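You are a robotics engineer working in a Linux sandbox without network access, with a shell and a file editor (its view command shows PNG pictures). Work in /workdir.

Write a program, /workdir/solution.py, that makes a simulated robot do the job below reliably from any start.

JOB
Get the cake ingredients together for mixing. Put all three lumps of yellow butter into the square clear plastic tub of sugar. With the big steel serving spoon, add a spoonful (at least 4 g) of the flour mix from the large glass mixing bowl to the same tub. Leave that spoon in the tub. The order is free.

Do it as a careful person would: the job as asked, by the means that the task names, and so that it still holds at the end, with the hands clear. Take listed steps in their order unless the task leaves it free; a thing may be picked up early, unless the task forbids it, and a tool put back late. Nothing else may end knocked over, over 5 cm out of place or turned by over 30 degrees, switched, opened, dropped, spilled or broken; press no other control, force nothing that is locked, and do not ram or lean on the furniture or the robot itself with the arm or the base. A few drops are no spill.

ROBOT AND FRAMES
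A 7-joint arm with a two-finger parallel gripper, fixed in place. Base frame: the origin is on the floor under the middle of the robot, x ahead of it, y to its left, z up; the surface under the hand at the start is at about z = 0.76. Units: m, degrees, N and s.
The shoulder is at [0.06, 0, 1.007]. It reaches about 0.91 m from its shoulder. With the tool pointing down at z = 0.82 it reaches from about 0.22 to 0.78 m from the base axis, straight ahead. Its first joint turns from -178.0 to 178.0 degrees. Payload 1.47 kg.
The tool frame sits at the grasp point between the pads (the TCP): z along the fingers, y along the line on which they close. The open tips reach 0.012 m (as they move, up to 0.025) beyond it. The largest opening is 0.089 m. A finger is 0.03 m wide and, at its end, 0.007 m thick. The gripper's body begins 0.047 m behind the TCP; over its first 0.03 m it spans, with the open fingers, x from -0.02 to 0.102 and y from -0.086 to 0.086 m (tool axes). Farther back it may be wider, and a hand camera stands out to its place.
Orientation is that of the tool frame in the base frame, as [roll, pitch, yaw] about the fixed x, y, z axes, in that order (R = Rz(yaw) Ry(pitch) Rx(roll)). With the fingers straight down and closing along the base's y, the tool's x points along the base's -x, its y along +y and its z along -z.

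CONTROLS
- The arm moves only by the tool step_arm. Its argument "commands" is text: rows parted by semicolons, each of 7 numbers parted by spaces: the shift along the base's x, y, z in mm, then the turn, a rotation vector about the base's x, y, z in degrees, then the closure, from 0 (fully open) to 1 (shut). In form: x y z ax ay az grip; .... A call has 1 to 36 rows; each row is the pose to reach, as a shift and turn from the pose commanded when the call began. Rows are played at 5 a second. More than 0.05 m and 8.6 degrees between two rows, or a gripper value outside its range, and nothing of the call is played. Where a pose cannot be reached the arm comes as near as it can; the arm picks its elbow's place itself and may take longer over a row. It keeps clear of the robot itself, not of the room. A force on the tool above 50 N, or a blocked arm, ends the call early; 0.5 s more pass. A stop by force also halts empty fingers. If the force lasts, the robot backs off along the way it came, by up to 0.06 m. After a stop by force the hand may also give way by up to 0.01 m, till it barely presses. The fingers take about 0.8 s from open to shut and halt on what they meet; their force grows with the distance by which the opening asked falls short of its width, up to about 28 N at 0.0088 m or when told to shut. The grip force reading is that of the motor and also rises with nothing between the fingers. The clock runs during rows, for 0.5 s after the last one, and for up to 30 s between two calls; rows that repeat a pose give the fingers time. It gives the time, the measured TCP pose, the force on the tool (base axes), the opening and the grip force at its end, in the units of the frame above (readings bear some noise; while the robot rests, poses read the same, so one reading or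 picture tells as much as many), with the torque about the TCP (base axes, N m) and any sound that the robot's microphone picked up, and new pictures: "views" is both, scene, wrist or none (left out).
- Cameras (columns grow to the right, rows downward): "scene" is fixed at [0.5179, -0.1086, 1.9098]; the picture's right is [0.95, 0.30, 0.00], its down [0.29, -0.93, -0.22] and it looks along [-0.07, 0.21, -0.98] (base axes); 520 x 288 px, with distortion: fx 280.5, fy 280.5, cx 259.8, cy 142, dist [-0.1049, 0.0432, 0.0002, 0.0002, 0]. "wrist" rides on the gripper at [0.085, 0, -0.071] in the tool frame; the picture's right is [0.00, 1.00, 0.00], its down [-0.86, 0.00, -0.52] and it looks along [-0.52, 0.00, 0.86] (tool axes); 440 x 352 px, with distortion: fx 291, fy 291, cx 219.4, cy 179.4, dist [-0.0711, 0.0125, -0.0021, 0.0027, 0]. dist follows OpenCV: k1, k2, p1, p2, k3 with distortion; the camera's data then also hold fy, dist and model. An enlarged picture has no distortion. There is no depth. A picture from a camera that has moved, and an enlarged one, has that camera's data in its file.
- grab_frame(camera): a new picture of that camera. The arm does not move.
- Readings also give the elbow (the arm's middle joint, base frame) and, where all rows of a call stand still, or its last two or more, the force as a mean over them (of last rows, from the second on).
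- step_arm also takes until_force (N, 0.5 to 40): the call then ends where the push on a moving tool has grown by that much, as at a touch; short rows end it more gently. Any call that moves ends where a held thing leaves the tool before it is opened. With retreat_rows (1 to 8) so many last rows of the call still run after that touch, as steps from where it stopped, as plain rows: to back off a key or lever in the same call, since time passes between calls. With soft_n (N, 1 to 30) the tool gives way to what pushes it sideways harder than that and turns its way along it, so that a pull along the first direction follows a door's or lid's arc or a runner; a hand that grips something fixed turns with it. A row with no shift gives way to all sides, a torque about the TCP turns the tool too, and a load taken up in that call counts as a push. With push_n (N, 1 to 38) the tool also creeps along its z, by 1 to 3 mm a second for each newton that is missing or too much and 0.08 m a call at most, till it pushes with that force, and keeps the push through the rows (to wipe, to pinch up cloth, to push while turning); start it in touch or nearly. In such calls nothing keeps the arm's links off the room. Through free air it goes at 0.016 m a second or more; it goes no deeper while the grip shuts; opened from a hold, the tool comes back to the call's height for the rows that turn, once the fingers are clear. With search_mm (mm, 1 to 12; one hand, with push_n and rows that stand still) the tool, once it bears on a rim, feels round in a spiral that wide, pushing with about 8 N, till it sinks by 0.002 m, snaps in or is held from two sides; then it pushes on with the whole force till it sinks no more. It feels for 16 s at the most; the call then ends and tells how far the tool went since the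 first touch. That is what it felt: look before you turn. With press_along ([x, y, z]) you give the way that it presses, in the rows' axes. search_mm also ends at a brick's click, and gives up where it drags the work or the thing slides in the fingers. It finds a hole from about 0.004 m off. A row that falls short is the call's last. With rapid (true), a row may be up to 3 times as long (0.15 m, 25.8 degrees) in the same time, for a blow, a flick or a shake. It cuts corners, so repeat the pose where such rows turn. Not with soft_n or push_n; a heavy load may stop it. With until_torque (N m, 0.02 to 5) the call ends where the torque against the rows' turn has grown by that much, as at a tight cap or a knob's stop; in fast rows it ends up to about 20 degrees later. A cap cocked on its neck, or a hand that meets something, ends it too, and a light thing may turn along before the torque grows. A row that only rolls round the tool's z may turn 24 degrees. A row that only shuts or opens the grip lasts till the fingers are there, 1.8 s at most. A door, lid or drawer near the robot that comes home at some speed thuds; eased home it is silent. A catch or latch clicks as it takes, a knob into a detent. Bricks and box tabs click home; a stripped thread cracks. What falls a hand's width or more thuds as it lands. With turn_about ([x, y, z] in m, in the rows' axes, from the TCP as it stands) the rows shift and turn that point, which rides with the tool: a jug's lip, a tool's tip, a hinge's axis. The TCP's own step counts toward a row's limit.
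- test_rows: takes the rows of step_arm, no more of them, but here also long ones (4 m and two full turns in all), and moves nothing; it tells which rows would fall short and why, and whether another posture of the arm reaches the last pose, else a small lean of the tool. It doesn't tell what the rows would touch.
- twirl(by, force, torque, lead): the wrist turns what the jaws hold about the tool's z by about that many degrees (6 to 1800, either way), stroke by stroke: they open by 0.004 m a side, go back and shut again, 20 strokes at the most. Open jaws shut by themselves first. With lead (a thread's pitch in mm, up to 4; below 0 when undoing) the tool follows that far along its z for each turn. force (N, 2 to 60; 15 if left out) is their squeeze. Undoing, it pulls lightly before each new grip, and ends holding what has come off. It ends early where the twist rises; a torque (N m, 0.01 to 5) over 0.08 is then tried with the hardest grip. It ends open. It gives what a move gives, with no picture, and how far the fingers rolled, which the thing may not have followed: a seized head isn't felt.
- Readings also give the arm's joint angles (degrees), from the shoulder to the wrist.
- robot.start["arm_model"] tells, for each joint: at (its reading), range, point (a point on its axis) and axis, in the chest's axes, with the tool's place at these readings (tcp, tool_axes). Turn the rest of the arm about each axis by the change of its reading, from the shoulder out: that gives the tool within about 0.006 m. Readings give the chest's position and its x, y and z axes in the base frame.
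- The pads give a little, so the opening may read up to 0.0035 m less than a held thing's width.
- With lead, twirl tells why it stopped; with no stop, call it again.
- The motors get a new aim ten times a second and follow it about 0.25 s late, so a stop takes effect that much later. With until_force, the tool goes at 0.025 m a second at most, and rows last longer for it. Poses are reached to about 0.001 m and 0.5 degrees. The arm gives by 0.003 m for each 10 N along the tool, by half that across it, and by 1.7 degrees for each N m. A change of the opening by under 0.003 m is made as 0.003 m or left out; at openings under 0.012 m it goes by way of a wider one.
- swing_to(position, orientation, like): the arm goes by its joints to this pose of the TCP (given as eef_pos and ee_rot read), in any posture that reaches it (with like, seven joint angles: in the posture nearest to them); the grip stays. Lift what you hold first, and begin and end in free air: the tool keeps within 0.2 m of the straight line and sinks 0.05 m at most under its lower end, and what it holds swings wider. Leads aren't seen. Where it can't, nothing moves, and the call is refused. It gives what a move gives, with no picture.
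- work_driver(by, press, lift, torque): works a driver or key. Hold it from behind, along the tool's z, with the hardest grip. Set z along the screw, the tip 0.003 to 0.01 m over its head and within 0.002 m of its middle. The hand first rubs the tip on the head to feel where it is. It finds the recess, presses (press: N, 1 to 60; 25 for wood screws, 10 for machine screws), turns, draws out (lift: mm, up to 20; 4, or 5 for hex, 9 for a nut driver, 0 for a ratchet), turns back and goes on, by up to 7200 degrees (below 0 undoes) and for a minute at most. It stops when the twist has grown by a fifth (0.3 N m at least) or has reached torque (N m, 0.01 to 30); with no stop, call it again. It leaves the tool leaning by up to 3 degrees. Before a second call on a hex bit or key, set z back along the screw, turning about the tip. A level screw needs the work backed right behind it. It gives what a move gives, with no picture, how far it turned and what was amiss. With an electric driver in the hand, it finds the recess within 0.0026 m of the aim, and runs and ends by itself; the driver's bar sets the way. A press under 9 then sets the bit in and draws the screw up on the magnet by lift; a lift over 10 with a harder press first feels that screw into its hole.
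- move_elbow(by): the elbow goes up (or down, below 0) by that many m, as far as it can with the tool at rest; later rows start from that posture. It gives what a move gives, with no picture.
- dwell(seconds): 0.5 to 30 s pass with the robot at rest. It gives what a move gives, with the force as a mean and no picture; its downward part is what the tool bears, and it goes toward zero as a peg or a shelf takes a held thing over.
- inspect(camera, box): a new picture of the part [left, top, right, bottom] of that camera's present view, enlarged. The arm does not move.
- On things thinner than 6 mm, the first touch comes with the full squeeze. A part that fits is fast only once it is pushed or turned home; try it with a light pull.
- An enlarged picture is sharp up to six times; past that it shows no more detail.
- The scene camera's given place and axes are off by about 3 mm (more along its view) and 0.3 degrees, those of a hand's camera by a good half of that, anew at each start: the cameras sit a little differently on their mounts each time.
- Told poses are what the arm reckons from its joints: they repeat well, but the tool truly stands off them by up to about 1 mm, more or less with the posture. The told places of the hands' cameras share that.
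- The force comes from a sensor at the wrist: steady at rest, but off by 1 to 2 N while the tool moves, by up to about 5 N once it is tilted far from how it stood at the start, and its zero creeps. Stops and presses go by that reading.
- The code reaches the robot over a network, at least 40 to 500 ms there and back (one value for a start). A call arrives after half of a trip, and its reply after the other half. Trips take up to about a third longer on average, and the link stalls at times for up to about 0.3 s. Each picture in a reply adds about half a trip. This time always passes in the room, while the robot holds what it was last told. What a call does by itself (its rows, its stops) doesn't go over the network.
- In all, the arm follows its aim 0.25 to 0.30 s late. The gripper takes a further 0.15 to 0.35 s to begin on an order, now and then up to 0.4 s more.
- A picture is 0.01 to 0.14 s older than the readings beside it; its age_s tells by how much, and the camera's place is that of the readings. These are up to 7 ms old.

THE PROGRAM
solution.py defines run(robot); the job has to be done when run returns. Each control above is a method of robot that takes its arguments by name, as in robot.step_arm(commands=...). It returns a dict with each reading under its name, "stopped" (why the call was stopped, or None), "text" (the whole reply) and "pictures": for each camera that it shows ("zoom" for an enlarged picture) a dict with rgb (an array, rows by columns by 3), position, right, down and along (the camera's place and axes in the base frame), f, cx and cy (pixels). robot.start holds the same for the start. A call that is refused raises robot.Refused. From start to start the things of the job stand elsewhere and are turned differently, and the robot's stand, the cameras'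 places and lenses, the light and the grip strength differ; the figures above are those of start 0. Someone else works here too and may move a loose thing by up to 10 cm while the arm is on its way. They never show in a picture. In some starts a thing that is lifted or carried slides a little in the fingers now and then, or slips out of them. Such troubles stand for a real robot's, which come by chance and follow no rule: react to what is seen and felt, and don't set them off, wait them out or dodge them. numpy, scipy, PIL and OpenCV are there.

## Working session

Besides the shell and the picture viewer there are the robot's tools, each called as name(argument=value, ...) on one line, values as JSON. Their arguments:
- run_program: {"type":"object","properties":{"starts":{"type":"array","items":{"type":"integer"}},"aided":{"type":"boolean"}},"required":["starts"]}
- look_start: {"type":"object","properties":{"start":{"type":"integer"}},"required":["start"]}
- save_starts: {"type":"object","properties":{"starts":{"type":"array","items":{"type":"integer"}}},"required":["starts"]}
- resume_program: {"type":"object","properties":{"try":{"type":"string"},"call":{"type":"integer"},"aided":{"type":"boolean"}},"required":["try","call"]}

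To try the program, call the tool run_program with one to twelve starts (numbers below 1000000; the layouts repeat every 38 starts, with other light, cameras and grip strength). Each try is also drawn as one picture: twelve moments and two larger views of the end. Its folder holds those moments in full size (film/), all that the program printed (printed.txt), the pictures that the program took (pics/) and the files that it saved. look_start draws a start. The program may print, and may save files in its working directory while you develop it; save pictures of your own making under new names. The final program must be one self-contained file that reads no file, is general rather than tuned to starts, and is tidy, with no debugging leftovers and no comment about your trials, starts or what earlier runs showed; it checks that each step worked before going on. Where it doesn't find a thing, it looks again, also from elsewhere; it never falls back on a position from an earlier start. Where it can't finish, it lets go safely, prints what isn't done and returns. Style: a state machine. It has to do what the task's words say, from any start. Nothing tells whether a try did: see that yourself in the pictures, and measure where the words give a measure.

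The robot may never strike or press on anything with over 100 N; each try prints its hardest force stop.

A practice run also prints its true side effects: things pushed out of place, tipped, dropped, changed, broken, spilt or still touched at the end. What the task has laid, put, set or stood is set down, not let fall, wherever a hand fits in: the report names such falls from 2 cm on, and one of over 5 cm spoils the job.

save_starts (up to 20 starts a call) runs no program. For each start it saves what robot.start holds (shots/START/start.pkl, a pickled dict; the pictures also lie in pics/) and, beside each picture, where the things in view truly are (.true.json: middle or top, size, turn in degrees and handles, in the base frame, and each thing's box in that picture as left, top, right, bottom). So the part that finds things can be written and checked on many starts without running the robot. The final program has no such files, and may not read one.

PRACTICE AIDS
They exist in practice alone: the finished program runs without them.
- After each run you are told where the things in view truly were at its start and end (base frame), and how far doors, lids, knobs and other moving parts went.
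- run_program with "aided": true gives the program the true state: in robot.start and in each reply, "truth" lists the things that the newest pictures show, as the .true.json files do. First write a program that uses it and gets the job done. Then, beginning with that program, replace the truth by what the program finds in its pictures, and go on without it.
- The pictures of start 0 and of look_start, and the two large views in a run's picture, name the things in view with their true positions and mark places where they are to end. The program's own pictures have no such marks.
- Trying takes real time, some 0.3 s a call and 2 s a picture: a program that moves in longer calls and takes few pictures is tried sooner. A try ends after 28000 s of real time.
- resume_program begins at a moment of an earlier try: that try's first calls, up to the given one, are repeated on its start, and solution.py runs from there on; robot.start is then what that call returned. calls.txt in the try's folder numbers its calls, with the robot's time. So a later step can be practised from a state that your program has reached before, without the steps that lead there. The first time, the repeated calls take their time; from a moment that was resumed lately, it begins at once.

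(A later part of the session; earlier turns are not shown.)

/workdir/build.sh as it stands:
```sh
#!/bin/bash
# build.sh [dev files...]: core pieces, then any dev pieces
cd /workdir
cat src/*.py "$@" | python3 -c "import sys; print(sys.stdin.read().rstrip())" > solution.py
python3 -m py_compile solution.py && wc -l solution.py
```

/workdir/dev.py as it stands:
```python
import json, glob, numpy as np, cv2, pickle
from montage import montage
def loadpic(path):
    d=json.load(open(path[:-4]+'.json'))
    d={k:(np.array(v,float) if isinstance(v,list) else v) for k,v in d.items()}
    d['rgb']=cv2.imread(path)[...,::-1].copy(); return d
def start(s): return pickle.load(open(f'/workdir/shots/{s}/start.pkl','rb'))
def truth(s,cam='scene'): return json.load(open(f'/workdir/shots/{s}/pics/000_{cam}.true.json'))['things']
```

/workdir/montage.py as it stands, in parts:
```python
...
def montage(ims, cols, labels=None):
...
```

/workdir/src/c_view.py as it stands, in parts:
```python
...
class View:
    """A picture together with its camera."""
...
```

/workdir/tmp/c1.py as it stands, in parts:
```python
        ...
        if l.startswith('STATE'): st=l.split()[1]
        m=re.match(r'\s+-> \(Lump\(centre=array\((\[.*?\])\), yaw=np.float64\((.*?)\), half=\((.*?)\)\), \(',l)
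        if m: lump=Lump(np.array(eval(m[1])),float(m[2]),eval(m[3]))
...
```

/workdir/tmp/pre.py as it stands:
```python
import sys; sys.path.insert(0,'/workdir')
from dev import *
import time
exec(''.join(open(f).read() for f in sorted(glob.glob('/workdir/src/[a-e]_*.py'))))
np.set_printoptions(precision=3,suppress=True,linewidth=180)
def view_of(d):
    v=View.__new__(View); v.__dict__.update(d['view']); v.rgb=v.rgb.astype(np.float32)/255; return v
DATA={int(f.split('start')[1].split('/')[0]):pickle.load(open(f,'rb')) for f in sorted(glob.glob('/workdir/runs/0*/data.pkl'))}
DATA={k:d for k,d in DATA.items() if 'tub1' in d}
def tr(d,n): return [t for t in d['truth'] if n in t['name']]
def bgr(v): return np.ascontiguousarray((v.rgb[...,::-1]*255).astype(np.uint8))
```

run_program(starts=[125,119,31,37], aided=true)

```text
start 125: the program ran to its end; ended at 100 s after 40 calls; force stops 0; side effects: none; picture: runs/031_start125/film.png
truly, at the start (base frame, m): butter piece middle [0.391, 0.332, 0.784], turned 57.0 degrees; clear plastic tub middle [0.598, 0.282, 0.831], turned -103.0 degrees; butter piece middle [0.36, 0.519, 0.789], turned -142.0 degrees; butter piece middle [0.698, 0.501, 0.782], turned 3.0 degrees; steel serving spoon middle [0.702, -0.06, 0.833], turned -173.0 degrees; large glass mixing bowl middle [0.654, -0.067, 0.813], turned -90.0 degrees
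truly, at the end (base frame, m): butter piece middle [0.391, 0.332, 0.784], turned 57.0 degrees; clear plastic tub middle [0.598, 0.282, 0.831], turned -103.0 degrees; butter piece middle [0.36, 0.519, 0.789], turned -142.0 degrees; butter piece middle [0.698, 0.501, 0.782], turned 3.0 degrees; steel serving spoon middle [0.615, 0.255, 0.867], turned 121.0 degrees; large glass mixing bowl middle [0.654, -0.067, 0.813], turned -90.0 degrees; salt mill plunger middle [0.718, 0.35, 0.878], slid to -0.0 (shut 0.0, open 0.016); steel salt mill middle [0.718, 0.35, 0.812], turned -90.0 degrees; strawberry middle [0.807, 0.301, 0.797], turned -40.0 degrees; strawberry middle [0.776, 0.26, 0.781], turned 8.0 degrees; strawberry middle [0.78, 0.304, 0.781], turned 33.0 degrees; strawberry middle [0.794, 0.278, 0.784], turned 71.0 degrees; strawberry middle [0.827, 0.275, 0.804], turned 44.0 degrees; strawberry middle [0.797, 0.228, 0.78], turned -134.0 degrees; strawberry middle [0.814, 0.249, 0.784], turned -62.0 degrees; strawberry middle [0.806, 0.328, 0.78], turned -70.0 degrees
truly, parts that move: salt mill plunger slides from 0 (shut) to 16 (open) mm: -0 at the start, -0 to -0 on the way, -0 at the end
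Done: the butter, a spoonful of flour and the spoon are in the tub.

start 119: the program ran to its end; ended at 134 s after 56 calls; force stops 0; side effects: none; picture: runs/031_start119/film.png
truly, at the start (base frame, m): butter piece middle [0.671, 0.375, 0.784], turned -32.0 degrees; clear plastic tub middle [0.531, 0.201, 0.831], turned -45.0 degrees; butter piece middle [0.729, 0.296, 0.789], turned -2.0 degrees; butter piece middle [0.585, 0.582, 0.782], turned 121.0 degrees; steel serving spoon middle [0.752, -0.01, 0.833], turned -173.0 degrees; large glass mixing bowl middle [0.704, -0.017, 0.813], turned -90.0 degrees
truly, at the end (base frame, m): butter piece middle [0.671, 0.375, 0.784], turned -32.0 degrees; clear plastic tub middle [0.531, 0.201, 0.831], turned -45.0 degrees; butter piece middle [0.729, 0.296, 0.789], turned -2.0 degrees; butter piece middle [0.585, 0.582, 0.782], turned 121.0 degrees; steel serving spoon middle [0.533, 0.169, 0.864], turned 90.0 degrees; large glass mixing bowl middle [0.704, -0.017, 0.813], turned -90.0 degrees; baking powder lid middle [0.844, 0.052, 0.857], turned -105.0 degrees; steel salt mill middle [0.768, 0.4, 0.812], turned -90.0 degrees
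truly, parts that move: salt mill plunger slides from 0 (shut) to 16 (open) mm: -0 at the start, -0 to -0 on the way, -0 at the end
scoop: the held thing slipped out of the fingers
Done: the butter, a spoonful of flour and the spoon are in the tub.

start 31: the program ran to its end; ended at 109 s after 40 calls; force stops 0; side effects: none; picture: runs/031_start31/film.png
truly, at the start (base frame, m): butter piece middle [0.123, 0.603, 0.784], turned 51.0 degrees; clear plastic tub middle [0.345, 0.61, 0.831], turned -29.0 degrees; butter piece middle [0.016, 0.876, 0.789], turned -89.0 degrees; butter piece middle [0.076, 0.556, 0.782], turned -152.0 degrees; steel serving spoon middle [0.539, 0.525, 0.833], turned -128.0 degrees; large glass mixing bowl middle [0.51, 0.486, 0.813], turned -45.0 degrees
truly, at the end (base frame, m): butter piece middle [0.123, 0.603, 0.784], turned 51.0 degrees; clear plastic tub middle [0.345, 0.61, 0.831], turned -29.0 degrees; butter piece middle [0.016, 0.876, 0.789], turned -89.0 degrees; butter piece middle [0.076, 0.556, 0.782], turned -152.0 degrees; steel serving spoon middle [0.337, 0.638, 0.861], turned -73.0 degrees; large glass mixing bowl middle [0.51, 0.486, 0.813], turned -45.0 degrees; salt mill plunger middle [0.259, 0.826, 0.878], slid to -0.0 (shut 0.0, open 0.016); baking powder lid middle [0.56, 0.634, 0.857], turned -60.0 degrees; white baking powder tub middle [0.56, 0.634, 0.81], turned -60.0 degrees; steel salt mill middle [0.259, 0.826, 0.812], turned -45.0 degrees; strawberry middle [0.364, 0.803, 0.781], turned 53.0 degrees; strawberry middle [0.426, 0.8, 0.788], turned -123.0 degrees; strawberry middle [0.402, 0.795, 0.78], turned -89.0 degrees; gold butter wrapper middle [0.493, 0.707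, 0.788], turned -67.0 degrees; strawberry middle [0.399, 0.823, 0.784], turned -17.0 degrees; strawberry middle [0.43, 0.84, 0.804], turned -63.0 degrees
truly, parts that move: salt mill plunger slides from 0 (shut) to 16 (open) mm: -0 at the start, -0 to -0 on the way, -0 at the end
Done: the butter, a spoonful of flour and the spoon are in the tub.

start 37: the program ran to its end; ended at 106 s after 40 calls; force stops 0; side effects: none; picture: runs/031_start37/film.png
truly, at the start (base frame, m): butter piece middle [0.435, -0.626, 0.784], turned 59.0 degrees; clear plastic tub middle [0.219, -0.635, 0.831], turned 170.0 degrees; butter piece middle [0.634, -0.611, 0.789], turned 170.0 degrees; butter piece middle [0.367, -0.638, 0.782], turned 93.0 degrees; steel serving spoon middle [-0.01, -0.702, 0.833], turned 97.0 degrees; large glass mixing bowl middle [-0.017, -0.654, 0.813], turned 180.0 degrees
truly, at the end (base frame, m): butter piece middle [0.435, -0.626, 0.784], turned 59.0 degrees; clear plastic tub middle [0.219, -0.635, 0.831], turned 170.0 degrees; butter piece middle [0.634, -0.611, 0.789], turned 170.0 degrees; butter piece middle [0.367, -0.638, 0.782], turned 93.0 degrees; steel serving spoon middle [0.193, -0.654, 0.864], turned 36.0 degrees; large glass mixing bowl middle [-0.017, -0.654, 0.813], turned 180.0 degrees; salt mill plunger middle [0.4, -0.718, 0.878], slid to -0.0 (shut 0.0, open 0.016); baking powder lid middle [0.051, -0.794, 0.857], turned 165.0 degrees; steel salt mill middle [0.4, -0.718, 0.812], turned 180.0 degrees; strawberry middle [0.31, -0.776, 0.781], turned -82.0 degrees; strawberry middle [0.264, -0.817, 0.788], turned 102.0 degrees; strawberry middle [0.277, -0.797, 0.78], turned 136.0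 degrees; strawberry middle [0.325, -0.827, 0.804], turned -46.0 degrees; strawberry middle [0.29, -0.848, 0.804], turned 162.0 degrees; strawberry middle [0.328, -0.794, 0.784], turned -19.0 degrees; strawberry middle [0.299, -0.814, 0.784], turned -152.0 degrees
truly, parts that move: salt mill plunger slides from 0 (shut) to 16 (open) mm: -0 at the start, -0 to -0 on the way, -0 at the end
Done: the butter, a spoonful of flour and the spoon are in the tub.
```

```bash
cd /workdir; awk '/STATE size_up_spoon/{p=1} p' runs/031_start119/log.txt | sed 's/np.float64//g; s/piece[^|]*| //g' | cut -c1-210 | grep -v "grab_frame\|swing_to\|-> $" | head -70
```

```text
STATE size_up_spoon cpu 4.5
  7 step_arm t18.8 p[0.725, -0.0144, 1.0646] rot[-180.0, -20.1, -1.7] F[-0.2, -0.6, 0.6] gap 0.0887 sq 0.0 ask 0.0888 q[-20, 24, 25, 79, -12, 60, 7] 
     T tub [0.531, 0.201, 0.831] y-45.0 t0 | spoon [0.752, -0.01, 0.833] y-173.0 t33
   -> (array([ 0.706, -0.012,  0.866]), Spoon(centre=array([ 0.753, -0.003,  0.833]), heading=(5.977178389782744), tilt=(33.56833307493457)))
STATE grip_spoon cpu 5.4
  10 step_arm t23.2 p[0.7216, -0.0071, 0.8873] rot[179.7, -27.5, 6.0] F[0.1, 0.3, 0.1] gap 0.0295 sq 0.1 ask 0.0300 q[-4, 26, 4, 106, 4, 20, -11] 
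  11 step_arm t26.1 p[0.7448, -0.0038, 0.8434] rot[179.7, -27.5, 6.0] F[0.6, 0.2, -0.1] gap 0.0295 sq 0.0 ask 0.0300 q[-4, 35, 3, 101, 4, 17, -11] 
  12 step_arm t27.5 p[0.7449, -0.0047, 0.8441] rot[179.8, -27.6, 6.4] F[2.1, -1.4, 1.0] gap 0.0085 sq 27.2 ask 0.0000 q[-4, 34, 4, 101, 4, 17, -12] 
   -> SpoonHold(pitch=6)
STATE scoop cpu 5.5
  13 step_arm t31.1 p[0.7405, -0.005, 0.888] rot[-180.0, 0.8, 6.1] F[-0.7, -0.1, -0.9] gap 0.0085 sq 28.1 ask 0.0000 q[0, 50, 0, 56, 0, 75, -6] 
     T tub [0.531, 0.201, 0.831] y-45.0 t0 | spoon [0.741, -0.005, 0.877] y-174.0 t5
     H [ 1.1  0.8 11.3] pitch 6 yaw 0 tilt 5 | believed [ 2.7 -0.  13.7] SpoonHold(pitch=6)
   -> SpoonHold(pitch=6)
STATE refill cpu 5.6
  15 step_arm t38.9 p[0.7198, -0.0959, 0.948] rot[179.6, -46.1, -80.7] F[1.3, 0.1, 2.0] gap 0.0085 sq 27.9 ask 0.0000 q[26, 41, -31, 78, -29, 63, 97] 
  16 step_arm t42.7 p[0.7151, -0.0642, 0.8795] rot[179.6, -45.9, -80.6] F[1.8, 0.2, 3.1] gap 0.0085 sq 27.6 ask 0.0000 q[29, 46, -30, 82, -29, 59, 104] 
  17 step_arm t45.2 p[0.7127, -0.0513, 0.8538] rot[179.8, -29.1, -80.8] F[0.6, -2.0, 3.2] gap 0.0085 sq 27.9 ask 0.0000 q[20, 43, -22, 82, -17, 56, 94] stopped in row 7: the force on the tool changed by as much
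  18 step_arm t46.5 p[0.7125, -0.0508, 0.8537] rot[179.8, -29.1, -80.8] F[0.2, -0.5, 1.7] gap 0.0301 sq 0.1 ask 0.0300 q[20, 43, -22, 82, -17, 56, 94] 
  19 step_arm t48.7 p[0.71, -0.0358, 0.9003] rot[-179.7, -29.2, -81.0] F[0.7, -0.3, 1.8] gap 0.0301 sq 0.1 ask 0.0300 q[22, 39, -22, 80, -17, 61, 94] 
  20 step_arm t51.1 p[0.7103, -0.0365, 0.9902] rot[-179.7, -29.2, -81.1] F[0.3, 0.1, 1.6] gap 0.0301 sq 0.0 ask 0.0300 q[21, 36, -23, 71, -17, 73, 89] 
STATE size_up_spoon cpu 5.8
  21 step_arm t54.6 p[0.7271, -0.0119, 1.0646] rot[179.9, -20.4, -1.0] F[0.2, 0.2, 0.5] gap 0.0887 sq 0.1 ask 0.0888 q[2, 22, -3, 79, 1, 59, -1] 
     T tub [0.531, 0.201, 0.831] y-45.0 t0 | spoon [0.716, -0.068, 0.834] y100.0 t34
   -> (array([ 0.705, -0.012,  0.866]), Spoon(centre=array([ 0.716, -0.058,  0.833]), heading=(277.8643871358344), tilt=(33.52316756146577)))
STATE grip_spoon cpu 6.7
  23 step_arm t59.4 p[0.7111, -0.025, 0.8874] rot[179.8, -27.6, -82.2] F[-0.1, -0.3, 1.4] gap 0.0301 sq 0.2 ask 0.0300 q[21, 41, -22, 78, -15, 62, 94] 
  24 step_arm t62.4 p[0.7146, -0.0481, 0.8436] rot[179.8, -27.6, -82.2] F[0.0, -0.2, 2.1] gap 0.0301 sq 0.1 ask 0.0300 q[19, 45, -22, 80, -15, 56, 94] 
  25 step_arm t63.8 p[0.7144, -0.0479, 0.8435] rot[179.8, -27.5, -82.1] F[-0.2, 0.2, 1.9] gap 0.0092 sq 27.5 ask 0.0000 q[19, 45, -22, 80, -15, 56, 94] 
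   -> SpoonHold(pitch=6)
STATE scoop cpu 6.7
  26 step_arm t67.1 p[0.7142, -0.0437, 0.8878] rot[-179.8, 0.3, -82.1] F[-1.4, 0.2, -0.1] gap 0.0 sq 22.6 ask 0.0000 q[2, 42, -9, 71, 7, 68, 75] stopped in row 14: the held thing left the tool
!! scoop: the held thing slipped out of the fingers
STATE recover cpu 6.8
  27 dwell t68.6 p[0.7144, -0.0439, 0.888] rot[-179.8, 0.4, -82.1] F[-0.62, 0.1, 0.23] M[-0.02, -0.08, -0.01] gap 0.0 sq 22.4 q[2, 42, -9, 71, 7, 68, 75] 
  28 step_arm t70.0 p[0.7144, -0.0439, 0.8881] rot[-179.8, 0.4, -82.1] F[-0.5, 0.1, 0.2] gap 0.0301 sq 0.1 ask 0.0300 q[2, 42, -9, 71, 7, 68, 75] 
  29 step_arm t72.2 p[0.7143, -0.044, 0.9582] rot[-179.8, 0.4, -82.1] F[-0.9, -0.6, 0.1] gap 0.0301 sq 0.0 ask 0.0300 q[2, 40, -9, 62, 6, 78, 75] 
STATE survey cpu 6.8
  30 step_arm t76.7 p[0.2921, -0.3501, 1.1001] rot[-180.0, -9.9, -56.4] F[-0.2, 0.0, 0.3] gap 0.0301 sq 0.0 ask 0.0300 q[-24, -22, -26, 117, -11, 73, 9] 
     T tub [0.531, 0.201, 0.831] y-45.0 t0 | spoon [0.712, -0.066, 0.839] y96.0 t28
  33 inspect scene
     T tub [0.531, 0.201, 0.831] y-45.0 t0 | spoon [0.712, -0.066, 0.839] y96.0 t28
   -> (Tub(centre=array([0.533, 0.203, 0.902]), yaw=(-44.910046707985515)), array([ 0.705, -0.012,  0.866]), None, 0)
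STATE size_up_spoon cpu 8.9
  34 step_arm t84.7 p[0.7274, -0.0116, 1.0649] rot[-180.0, -20.2, -1.0] F[-0.1, -0.1, 1.0] gap 0.0887 sq 0.1 ask 0.0888 q[-20, 24, 24, 78, -12, 60, 7] 
     T tub [0.531, 0.201, 0.831] y-45.0 t0 | spoon [0.712, -0.066, 0.839] y96.0 t28
   -> (array([ 0.706, -0.012,  0.866]), Spoon(centre=array([ 0.71 , -0.059,  0.833]), heading=(275.992661812467), tilt=(33.46721079796082)))
STATE grip_spoon cpu 9.9
  37 step_arm t90.9 p[0.7069, -0.027, 0.8874] rot[179.9, -27.4, -83.9] F[0.4, 0.1, 2.0] gap 0.0301 sq 0.1 ask 0.0300 q[19, 40, -18, 78, -18, 63, 97] 
  38 step_arm t93.7 p[0.7093, -0.0504, 0.8431] rot[179.9, -27.4, -84.0] F[0.5, 0.1, 2.0] gap 0.0301 sq 0.1 ask 0.0300 q[17, 44, -19, 81, -17, 57, 97] 
  39 step_arm t95.1 p[0.7093, -0.0503, 0.8431] rot[180.0, -27.4, -84.0] F[0.7, 0.3, 2.2] gap 0.0092 sq 28.1 ask 0.0000 q[17, 44, -19, 81, -17, 57, 97] 
   -> SpoonHold(pitch=6)
STATE scoop cpu 10.0
  40 step_arm t98.8 p[0.7092, -0.0457, 0.8879] rot[179.8, 1.3, -83.8] F[-0.6, 0.1, -0.6] gap 0.0092 sq 28.2 ask 0.0000 q[0, 41, -6, 72, 6, 68, 77] 
     T tub [0.531, 0.201, 0.831] y-45.0 t0 | spoon [0.71, -0.057, 0.877] y96.0 t1
     H [11.4 -0.1 11.1] pitch 2 yaw 0 tilt 1 | believed [ 2.7  0.  13.7] SpoonHold(pitch=6)
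   -> SpoonHold(pitch=(3.0))
STATE level_spoon cpu 10.3
  42 step_arm t103.3 p[0.661, -0.0957, 0.9731] rot[-180.0, 1.2, -89.8] F[-0.8, 0.3, -0.6] gap 0.0092 sq 28.2 ask 0.0000 q[-1, 28, -11, 78, 7, 74, 77] 
     T tub [0.531, 0.201, 0.831] y-45.0 t0 | spoon [0.661, -0.107, 0.962] y90.0 t1
     H [11.  -0.1 11.8] pitch 2 yaw -0 tilt 1 | believed [ 2.3  0.  12.9] SpoonHold(pitch=(3.0))
   -> SpoonHold(pitch=(3.0))
STATE carry_spoon cpu 11.0
  44 step_arm t107.7 p[0.5324, 0.1403, 0.9731] rot[-180.0, 1.1, -89.8] F[-0.5, 0.1, -0.8] gap 0.0088 sq 28.3 ask 0.0000 q[18, 4, -2, 111, 1, 64, 105] 
     T tub [0.531, 0.201, 0.831] y-45.0 t0 | spoon [0.533, 0.132, 0.962] y90.0 t3
     H [ 8.6 -0.1 11.8] pitch 4 yaw -0 tilt 3 | believed [ 2.3  0.  12.9] SpoonHold(pitch=(3.0))
   -> (Tub(centre=array([0.534, 0.199, 0.902]), yaw=(-43.8619073785741)), SpoonHold(pitch=(3.5)))
STATE pour cpu 12.2
  46 step_arm t114.0 p[0.5349, 0.1838, 0.9622] rot[179.6, -56.4, -88.6] F[1.6, -0.1, 2.0] gap 0.0088 sq 27.8 ask 0.0000 q[41, 34, -1, 81, -41, 104, 134] 
  47 dwell t115.6 p[0.5349, 0.1837, 0.9622] rot[179.6, -56.4, -88.6] F[1.64, -0.07, 2.03] M[0.32, 0.14, -0.19] gap 0.0088 sq 28.0 q[41, 34, -1, 81, -41, 104, 134] 
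```

```bash
cd /workdir; ls runs/031_start119/pics | grep png | tr '\n' ' '; cat > tmp/t38.py <<'E'
exec(open('/workdir/tmp/pre.py').read())
fs=sorted(glob.glob('runs/031_start119/pics/*_wrist.png'))[1:]
ims=[bgr(View(loadpic(f))) for f in fs]
cv2.imwrite('tmp/m.png',montage(ims,5,[f[-13:] for f in fs]))
E
python tmp/t38.py
```

```text
000_scene.png 000_wrist.png 005_scene.png 006_zoom.png 007_zoom.png 011_wrist.png 018_wrist.png 029_wrist.png 043_scene.png 044_zoom.png 048_wrist.png 055_wrist.png 057_wrist.png 060_wrist.png 064_wrist.png 074_wrist.png 
```

View /workdir/tmp/m.png

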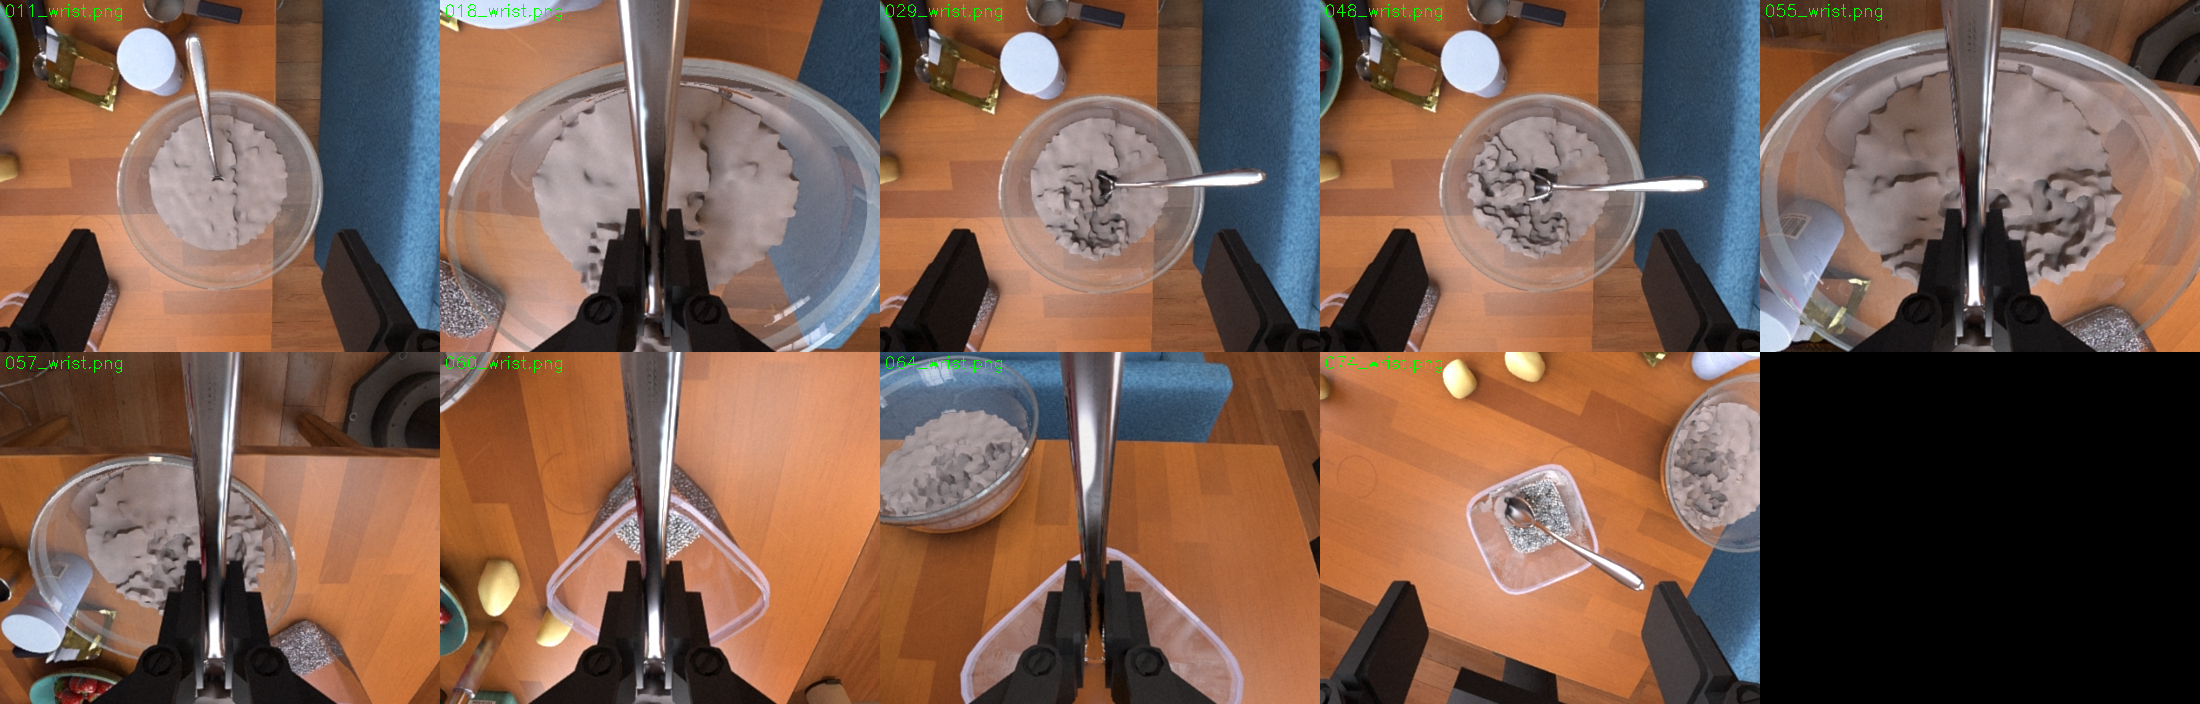

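```bash
cd /workdir; ./build.sh devsrc/shim.py; rm -rf tmp/src_032; cp -r src tmp/src_032
```

```text
1560 solution.py
```

run_program(starts=[129,130,131,132,133,134,135,136,137,138,139,140], aided=true)

```text
start 129: the program ran to its end; ended at 278 s after 134 calls; force stops 0; side effects: none; picture: runs/032_start129/film.png
truly, at the start (base frame, m): butter piece middle [0.645, 0.403, 0.784], turned -92.0 degrees; clear plastic tub middle [0.487, 0.063, 0.831], turned 130.0 degrees; butter piece middle [0.612, 0.336, 0.789], turned 28.0 degrees; butter piece middle [0.499, 0.211, 0.782], turned 108.0 degrees; steel serving spoon middle [0.752, -0.11, 0.833], turned -173.0 degrees; large glass mixing bowl middle [0.704, -0.117, 0.813], turned -90.0 degrees
truly, at the end (base frame, m): butter piece middle [0.449, 0.071, 0.822], turned -157.0 degrees; clear plastic tub middle [0.487, 0.063, 0.831], turned 130.0 degrees; butter piece middle [0.493, 0.065, 0.785], turned 145.0 degrees; butter piece middle [0.526, 0.056, 0.818], turned 84.0 degrees; steel serving spoon middle [0.489, 0.096, 0.866], turned -94.0 degrees; large glass mixing bowl middle [0.704, -0.117, 0.813], turned -90.0 degrees; salt mill plunger middle [0.768, 0.3, 0.878], slid to -0.0 (shut 0.0, open 0.016)
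truly, parts that move: salt mill plunger slides from 0 (shut) to 16 (open) mm: -0 at the start, -0 to -0 on the way, -0 at the end
Done: the butter, a spoonful of flour and the spoon are in the tub.

start 130: the program ran to its end; ended at 344 s after 171 calls; force stops 0; side effects: none; picture: runs/032_start130/film.png
truly, at the start (base frame, m): butter piece middle [0.333, 0.212, 0.784], turned 167.0 degrees; clear plastic tub middle [0.427, 0.067, 0.831], turned -105.0 degrees; butter piece middle [0.484, 0.366, 0.789], turned 170.0 degrees; butter piece middle [0.584, 0.472, 0.782], turned 96.0 degrees; steel serving spoon middle [0.702, -0.11, 0.833], turned -173.0 degrees; large glass mixing bowl middle [0.654, -0.117, 0.813], turned -90.0 degrees
truly, at the end (base frame, m): butter piece middle [0.441, 0.081, 0.791], turned -175.0 degrees; clear plastic tub middle [0.426, 0.066, 0.831], turned -105.0 degrees; butter piece middle [0.413, 0.046, 0.8], turned 89.0 degrees; butter piece middle [0.45, 0.054, 0.81], turned 64.0 degrees; steel serving spoon middle [0.442, 0.039, 0.864], turned 119.0 degrees; large glass mixing bowl middle [0.654, -0.117, 0.813], turned -90.0 degrees
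truly, parts that move: salt mill plunger slides from 0 (shut) to 16 (open) mm: -0 at the start, -0 to -0 on the way, -0 at the end; kitchen scale tare button slides from 0 (shut) to 2 (open) mm: -0 at the start, -0 to -0 on the way, -0 at the end
carry_lump: the held thing slipped out of the fingers
Done: the butter, a spoonful of flour and the spoon are in the tub.

start 131: the program ran to its end; ended at 292 s after 145 calls; force stops 0; side effects: none; picture: runs/032_start131/film.png
truly, at the start (base frame, m): butter piece middle [0.341, 0.314, 0.784], turned -88.0 degrees; clear plastic tub middle [0.579, 0.17, 0.831], turned -65.0 degrees; butter piece middle [0.553, 0.472, 0.789], turned -165.0 degrees; butter piece middle [0.656, 0.386, 0.782], turned 165.0 degrees; steel serving spoon middle [0.702, -0.06, 0.833], turned -173.0 degrees; large glass mixing bowl middle [0.654, -0.067, 0.813], turned -90.0 degrees
truly, at the end (base frame, m): butter piece middle [0.576, 0.195, 0.822], turned -19.0 degrees; clear plastic tub middle [0.58, 0.17, 0.831], turned -65.0 degrees; butter piece middle [0.608, 0.164, 0.794], turned 72.0 degrees; butter piece middle [0.553, 0.175, 0.8], turned 158.0 degrees; steel serving spoon middle [0.593, 0.2, 0.866], turned -109.0 degrees; large glass mixing bowl middle [0.654, -0.067, 0.813], turned -90.0 degrees; salt mill plunger middle [0.718, 0.35, 0.878], slid to -0.0 (shut 0.0, open 0.016); baking powder lid middle [0.794, 0.002, 0.857], turned -105.0 degrees; steel salt mill middle [0.718, 0.35, 0.812], turned -90.0 degrees; strawberry middle [0.776, 0.26, 0.781], turned 8.0 degrees; strawberry middle [0.797, 0.228, 0.78], turned -134.0 degrees; strawberry middle [0.817, 0.214, 0.788], turned -168.0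 degrees; strawberry middle [0.794, 0.278, 0.784], turned 71.0 degrees; strawberry middle [0.807, 0.301, 0.797], turned -40.0 degrees; strawberry middle [0.814, 0.249, 0.784], turned -62.0 degrees; strawberry middle [0.827, 0.275, 0.804], turned 44.0 degrees
truly, parts that move: salt mill plunger slides from 0 (shut) to 16 (open) mm: -0 at the start, -0 to -0 on the way, -0 at the end
Done: the butter, a spoonful of flour and the spoon are in the tub.

start 132: the program ran to its end; ended at 345 s after 157 calls; force stops 0; side effects: none; picture: runs/032_start132/film.png
truly, at the start (base frame, m): butter piece middle [0.357, 0.042, 0.784], turned -126.0 degrees; clear plastic tub middle [0.59, 0.122, 0.831], turned -90.0 degrees; butter piece middle [0.424, 0.386, 0.789], turned 132.0 degrees; butter piece middle [0.619, 0.433, 0.782], turned 34.0 degrees; steel serving spoon middle [0.702, -0.11, 0.833], turned -173.0 degrees; large glass mixing bowl middle [0.654, -0.117, 0.813], turned -90.0 degrees
truly, at the end (base frame, m): butter piece middle [0.568, 0.152, 0.811], turned -81.0 degrees; clear plastic tub middle [0.59, 0.122, 0.831], turned -90.0 degrees; butter piece middle [0.567, 0.11, 0.794], turned 49.0 degrees; butter piece middle [0.612, 0.145, 0.795], turned -156.0 degrees; steel serving spoon middle [0.567, 0.146, 0.867], turned -44.0 degrees; large glass mixing bowl middle [0.654, -0.117, 0.813], turned -90.0 degrees; salt mill plunger middle [0.718, 0.3, 0.878], slid to -0.0 (shut 0.0, open 0.016); baking powder lid middle [0.794, -0.048, 0.857], turned -105.0 degrees; steel salt mill middle [0.718, 0.3, 0.812], turned -90.0 degrees; strawberry middle [0.776, 0.21, 0.781], turned 8.0 degrees; strawberry middle [0.797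, 0.178, 0.78], turned -134.0 degrees; strawberry middle [0.817, 0.164, 0.788], turned -168.0 degrees; strawberry middle [0.794, 0.228, 0.784], turned 71.0 degrees; strawberry middle [0.807, 0.251, 0.797], turned -40.0 degrees; strawberry middle [0.814, 0.199, 0.784], turned -62.0 degrees; strawberry middle [0.827, 0.225, 0.804], turned 44.0 degrees
truly, parts that move: salt mill plunger slides from 0 (shut) to 16 (open) mm: -0 at the start, -0 to -0 on the way, -0 at the end
grip_lump: the lump is not between the fingers
Done: the butter, a spoonful of flour and the spoon are in the tub.

start 133: the program ran to its end; ended at 336 s after 143 calls; force stops 0; side effects: none; picture: runs/032_start133/film.png
truly, at the start (base frame, m): butter piece middle [0.47, 0.259, 0.784], turned -96.0 degrees; clear plastic tub middle [0.44, 0.105, 0.831], turned -158.0 degrees; butter piece middle [0.318, 0.363, 0.789], turned 129.0 degrees; butter piece middle [0.6, 0.09, 0.782], turned 120.0 degrees; steel serving spoon middle [0.702, -0.11, 0.833], turned -173.0 degrees; large glass mixing bowl middle [0.654, -0.117, 0.813], turned -90.0 degrees
truly, at the end (base frame, m): butter piece middle [0.417, 0.135, 0.826], turned -137.0 degrees; clear plastic tub middle [0.44, 0.105, 0.831], turned -158.0 degrees; butter piece middle [0.458, 0.123, 0.8], turned 56.0 degrees; butter piece middle [0.407, 0.108, 0.793], turned 80.0 degrees; steel serving spoon middle [0.452, 0.135, 0.867], turned -112.0 degrees; large glass mixing bowl middle [0.654, -0.117, 0.813], turned -90.0 degrees; salt mill plunger middle [0.718, 0.3, 0.878], slid to -0.0 (shut 0.0, open 0.016)
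truly, parts that move: salt mill plunger slides from 0 (shut) to 16 (open) mm: -0 at the start, -0 to -0 on the way, -0 at the end
grip_lump: the lump is not between the fingers
Done: the butter, a spoonful of flour and the spoon are in the tub.

start 134: the program ran to its end; ended at 362 s after 169 calls; force stops 0; side effects: none; picture: runs/032_start134/film.png
truly, at the start (base frame, m): butter piece middle [0.283, 0.268, 0.784], turned 93.0 degrees; clear plastic tub middle [0.478, 0.186, 0.831], turned -76.0 degrees; butter piece middle [0.422, 0.44, 0.789], turned 33.0 degrees; butter piece middle [0.65, 0.421, 0.782], turned -106.0 degrees; steel serving spoon middle [0.702, -0.01, 0.833], turned -173.0 degrees; large glass mixing bowl middle [0.654, -0.017, 0.813], turned -90.0 degrees; baking powder lid middle [0.794, 0.052, 0.857], turned -105.0 degrees
truly, at the end (base frame, m): butter piece middle [0.486, 0.164, 0.794], turned 77.0 degrees; clear plastic tub middle [0.478, 0.186, 0.831], turned -76.0 degrees; butter piece middle [0.482, 0.212, 0.796], turned -125.0 degrees; butter piece middle [0.449, 0.193, 0.812], turned -75.0 degrees; steel serving spoon middle [0.495, 0.217, 0.873], turned -120.0 degrees; large glass mixing bowl middle [0.654, -0.017, 0.813], turned -90.0 degrees; salt mill plunger middle [0.718, 0.4, 0.878], slid to -0.0 (shut 0.0, open 0.016); baking powder lid middle [0.794, 0.052, 0.857], turned -105.0 degrees; steel salt mill middle [0.718, 0.4, 0.812], turned -90.0 degrees
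truly, parts that move: salt mill plunger slides from 0 (shut) to 16 (open) mm: -0 at the start, -0 to -0 on the way, -0 at the end
grip_lump: the arm did not reach its pose (it fell short)
Done: the butter, a spoonful of flour and the spoon are in the tub.

start 135: the program ran to its end; ended at 282 s after 137 calls; force stops 0; side effects: none; picture: runs/032_start135/film.png
truly, at the start (base frame, m): butter piece middle [0.37, 0.245, 0.784], turned -41.0 degrees; clear plastic tub middle [0.534, 0.093, 0.831], turned 81.0 degrees; butter piece middle [0.622, 0.307, 0.789], turned -146.0 degrees; butter piece middle [0.601, 0.214, 0.782], turned -129.0 degrees; steel serving spoon middle [0.752, -0.11, 0.833], turned -173.0 degrees; large glass mixing bowl middle [0.704, -0.117, 0.813], turned -90.0 degrees
truly, at the end (base frame, m): butter piece middle [0.554, 0.066, 0.8], turned -100.0 degrees; clear plastic tub middle [0.535, 0.093, 0.831], turned 81.0 degrees; butter piece middle [0.515, 0.111, 0.793], turned -47.0 degrees; butter piece middle [0.56, 0.112, 0.8], turned -139.0 degrees; steel serving spoon middle [0.561, 0.115, 0.869], turned -141.0 degrees; large glass mixing bowl middle [0.704, -0.117, 0.813], turned -90.0 degrees; salt mill plunger middle [0.768, 0.3, 0.878], slid to -0.0 (shut 0.0, open 0.016); baking powder lid middle [0.844, -0.048, 0.857], turned -105.0 degrees; steel salt mill middle [0.768, 0.3, 0.812], turned -90.0 degrees
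truly, parts that move: salt mill plunger slides from 0 (shut) to 16 (open) mm: -0 at the start, -0 to -0 on the way, -0 at the end
Done: the butter, a spoonful of flour and the spoon are in the tub.

start 136: the program ran to its end; ended at 374 s after 188 calls; force stops 0; side effects: none; picture: runs/032_start136/film.png
truly, at the start (base frame, m): butter piece middle [0.673, 0.06, 0.784], turned 131.0 degrees; clear plastic tub middle [0.541, -0.009, 0.831], turned -7.0 degrees; butter piece middle [0.277, 0.234, 0.789], turned 139.0 degrees; butter piece middle [0.707, 0.339, 0.782], turned 119.0 degrees; steel serving spoon middle [0.702, -0.26, 0.833], turned -173.0 degrees; large glass mixing bowl middle [0.654, -0.267, 0.813], turned -90.0 degrees
truly, at the end (base frame, m): butter piece middle [0.549, -0.004, 0.791], turned 135.0 degrees; clear plastic tub middle [0.541, -0.01, 0.831], turned -7.0 degrees; butter piece middle [0.572, -0.037, 0.816], turned -3.0 degrees; butter piece middle [0.52, 0.016, 0.8], turned 56.0 degrees; steel serving spoon middle [0.567, 0.01, 0.867], turned -141.0 degrees; large glass mixing bowl middle [0.654, -0.267, 0.813], turned -90.0 degrees; salt mill plunger middle [0.718, 0.15, 0.878], slid to -0.0 (shut 0.0, open 0.016); steel salt mill middle [0.718, 0.15, 0.812], turned -90.0 degrees; baking powder lid middle [0.794, -0.198, 0.857], turned -105.0 degrees; strawberry middle [0.776, 0.06, 0.781], turned 8.0 degrees; strawberry middle [0.797, 0.028, 0.78], turned -134.0 degrees; strawberry middle [0.794, 0.078, 0.784], turned 71.0 degrees; strawberry middle [0.78, 0.104, 0.781], turned 33.0 degrees; strawberry middle [0.817, 0.014, 0.788], turned -168.0 degrees; strawberry middle [0.806, 0.101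, 0.797], turned -40.0 degrees; strawberry middle [0.814, 0.049, 0.784], turned -62.0 degrees
truly, parts that move: salt mill plunger slides from 0 (shut) to 16 (open) mm: -0 at the start, -0 to -0 on the way, -0 at the end
grip_lump: the held thing slipped out of the fingers
Done: the butter, a spoonful of flour and the spoon are in the tub.

start 137: the program ran to its end; ended at 279 s after 133 calls; force stops 0; side effects: none; picture: runs/032_start137/film.png
truly, at the start (base frame, m): butter piece middle [0.543, 0.556, 0.784], turned -29.0 degrees; clear plastic tub middle [0.584, 0.232, 0.831], turned -60.0 degrees; butter piece middle [0.396, 0.499, 0.789], turned 174.0 degrees; butter piece middle [0.474, 0.514, 0.782], turned 125.0 degrees; steel serving spoon middle [0.702, -0.01, 0.833], turned -173.0 degrees; large glass mixing bowl middle [0.654, -0.017, 0.813], turned -90.0 degrees
truly, at the end (base frame, m): butter piece middle [0.562, 0.231, 0.794], turned -117.0 degrees; clear plastic tub middle [0.584, 0.232, 0.831], turned -60.0 degrees; butter piece middle [0.589, 0.268, 0.802], turned 118.0 degrees; butter piece middle [0.613, 0.229, 0.799], turned 79.0 degrees; steel serving spoon middle [0.592, 0.264, 0.867], turned -104.0 degrees; large glass mixing bowl middle [0.654, -0.017, 0.813], turned -90.0 degrees; salt mill plunger middle [0.718, 0.401, 0.878], slid to -0.0 (shut 0.0, open 0.016); steel salt mill middle [0.718, 0.401, 0.812], turned -90.0 degrees; baking powder lid middle [0.794, 0.052, 0.857], turned -105.0 degrees; strawberry middle [0.776, 0.31, 0.781], turned 8.0 degrees; strawberry middle [0.797, 0.278, 0.78], turned -134.0 degrees; strawberry middle [0.817, 0.264, 0.788], turned -168.0 degrees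; strawberry middle [0.794, 0.328, 0.784], turned 71.0 degrees; strawberry middle [0.806, 0.351, 0.797], turned -40.0 degrees; strawberry middle [0.78, 0.354, 0.781], turned 33.0 degrees; strawberry middle [0.827, 0.325, 0.804], turned 44.0 degrees
truly, parts that move: salt mill plunger slides from 0 (shut) to 16 (open) mm: -0 at the start, -0 to -0 on the way, -0 at the end; kitchen scale tare button slides from 0 (shut) to 2 (open) mm: -0 at the start, -0 to -0 on the way, -0 at the end
Done: the butter, a spoonful of flour and the spoon are in the tub.

start 138: the program ran to its end; ended at 395 s after 180 calls; force stops 0; side effects: none; picture: runs/032_start138/film.png
truly, at the start (base frame, m): butter piece middle [0.341, 0.056, 0.784], turned -122.0 degrees; clear plastic tub middle [0.595, 0.137, 0.831], turned 166.0 degrees; butter piece middle [0.467, 0.323, 0.789], turned 178.0 degrees; butter piece middle [0.448, 0.14, 0.782], turned 43.0 degrees; steel serving spoon middle [0.702, -0.11, 0.833], turned -173.0 degrees; large glass mixing bowl middle [0.654, -0.117, 0.813], turned -90.0 degrees
truly, at the end (base frame, m): butter piece middle [0.628, 0.149, 0.802], turned -84.0 degrees; clear plastic tub middle [0.595, 0.137, 0.831], turned 166.0 degrees; butter piece middle [0.583, 0.14, 0.803], turned 112.0 degrees; butter piece middle [0.611, 0.112, 0.8], turned 131.0 degrees; steel serving spoon middle [0.621, 0.115, 0.873], turned 128.0 degrees; large glass mixing bowl middle [0.654, -0.117, 0.813], turned -90.0 degrees; salt mill plunger middle [0.718, 0.301, 0.878], slid to -0.0 (shut 0.0, open 0.016); steel salt mill middle [0.718, 0.301, 0.812], turned -90.0 degrees; baking powder lid middle [0.794, -0.048, 0.857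], turned -105.0 degrees; strawberry middle [0.776, 0.21, 0.781], turned 8.0 degrees; strawberry middle [0.797, 0.178, 0.78], turned -134.0 degrees; strawberry middle [0.817, 0.164, 0.788], turned -168.0 degrees; strawberry middle [0.794, 0.228, 0.784], turned 71.0 degrees; strawberry middle [0.806, 0.251, 0.797], turned -40.0 degrees; strawberry middle [0.827, 0.225, 0.804], turned 44.0 degrees; strawberry middle [0.814, 0.199, 0.784], turned -62.0 degrees
truly, parts that move: salt mill plunger slides from 0 (shut) to 16 (open) mm: -0 at the start, -0 to -0 on the way, -0 at the end
grip_lump: the lump is not between the fingers
size_up_lump: no lump lies where one was expected
Done: the butter, a spoonful of flour and the spoon are in the tub.

start 139: the program ran to its end; ended at 456 s after 186 calls; force stops 0; side effects: none; picture: runs/032_start139/film.png
truly, at the start (base frame, m): butter piece middle [0.463, 0.477, 0.784], turned -105.0 degrees; clear plastic tub middle [0.496, 0.142, 0.831], turned 95.0 degrees; butter piece middle [0.354, 0.315, 0.789], turned 144.0 degrees; butter piece middle [0.632, 0.31, 0.782], turned 132.0 degrees; steel serving spoon middle [0.702, -0.06, 0.833], turned -173.0 degrees; large glass mixing bowl middle [0.654, -0.067, 0.813], turned -90.0 degrees
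truly, at the end (base frame, m): butter piece middle [0.516, 0.119, 0.804], turned 136.0 degrees; clear plastic tub middle [0.496, 0.142, 0.831], turned 95.0 degrees; butter piece middle [0.354, 0.315, 0.789], turned 144.0 degrees; butter piece middle [0.489, 0.156, 0.797], turned 136.0 degrees; steel serving spoon middle [0.518, 0.166, 0.867], turned -132.0 degrees; large glass mixing bowl middle [0.654, -0.067, 0.813], turned -90.0 degrees; salt mill plunger middle [0.718, 0.35, 0.878], slid to -0.0 (shut 0.0, open 0.016); baking powder lid middle [0.794, 0.002, 0.857], turned -105.0 degrees; steel salt mill middle [0.718, 0.35, 0.812], turned -90.0 degrees
truly, parts that move: salt mill plunger slides from 0 (shut) to 16 (open) mm: -0 at the start, -0 to -0 on the way, -0 at the end; kitchen scale tare button slides from 0 (shut) to 2 (open) mm: -0 at the start, -0 to -0 on the way, -0 at the end
grip_lump: the lump is not between the fingers
grip_lump: the lump is not between the fingers
size_up_lump: no lump lies where one was expected
grip_lump: the lump is not between the fingers
size_up_lump: no lump lies where one was expected
size_up_lump: no lump lies where one was expected
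search: no more butter that can be taken is to be seen on the table
Not done. Not known to be in the tub: 1 of the lumps of butter.

start 140: the program ran to its end; ended at 289 s after 139 calls; force stops 0; side effects: none; picture: runs/032_start140/film.png
truly, at the start (base frame, m): butter piece middle [0.393, 0.075, 0.784], turned -79.0 degrees; clear plastic tub middle [0.597, 0.206, 0.831], turned -175.0 degrees; butter piece middle [0.499, 0.365, 0.789], turned 76.0 degrees; butter piece middle [0.588, 0.525, 0.782], turned 70.0 degrees; steel serving spoon middle [0.702, -0.06, 0.833], turned -173.0 degrees; large glass mixing bowl middle [0.654, -0.067, 0.813], turned -90.0 degrees
truly, at the end (base frame, m): butter piece middle [0.617, 0.24, 0.801], turned -66.0 degrees; clear plastic tub middle [0.597, 0.206, 0.831], turned -175.0 degrees; butter piece middle [0.573, 0.181, 0.821], turned 42.0 degrees; butter piece middle [0.589, 0.212, 0.789], turned -11.0 degrees; steel serving spoon middle [0.574, 0.227, 0.866], turned -41.0 degrees; large glass mixing bowl middle [0.654, -0.067, 0.813], turned -90.0 degrees; salt mill plunger middle [0.718, 0.351, 0.878], slid to -0.0 (shut 0.0, open 0.016); steel salt mill middle [0.718, 0.351, 0.812], turned -90.0 degrees; strawberry middle [0.776, 0.26, 0.781], turned 8.0 degrees; baking powder lid middle [0.794, 0.002, 0.857], turned -105.0 degrees; strawberry middle [0.797, 0.228, 0.78], turned -134.0 degrees; strawberry middle [0.794, 0.278, 0.784], turned 71.0 degrees; strawberry middle [0.806, 0.301, 0.797], turned -40.0 degrees; strawberry middle [0.78, 0.304, 0.781], turned 33.0 degrees; strawberry middle [0.827, 0.275, 0.804], turned 44.0 degrees; strawberry middle [0.817, 0.214,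 0.788], turned -168.0 degrees
truly, parts that move: salt mill plunger slides from 0 (shut) to 16 (open) mm: -0 at the start, -0 to -0 on the way, -0 at the end; kitchen scale tare button slides from 0 (shut) to 2 (open) mm: -0 at the start, -0 to -0 on the way, -0 at the end
Done: the butter, a spoonful of flour and the spoon are in the tub.
```

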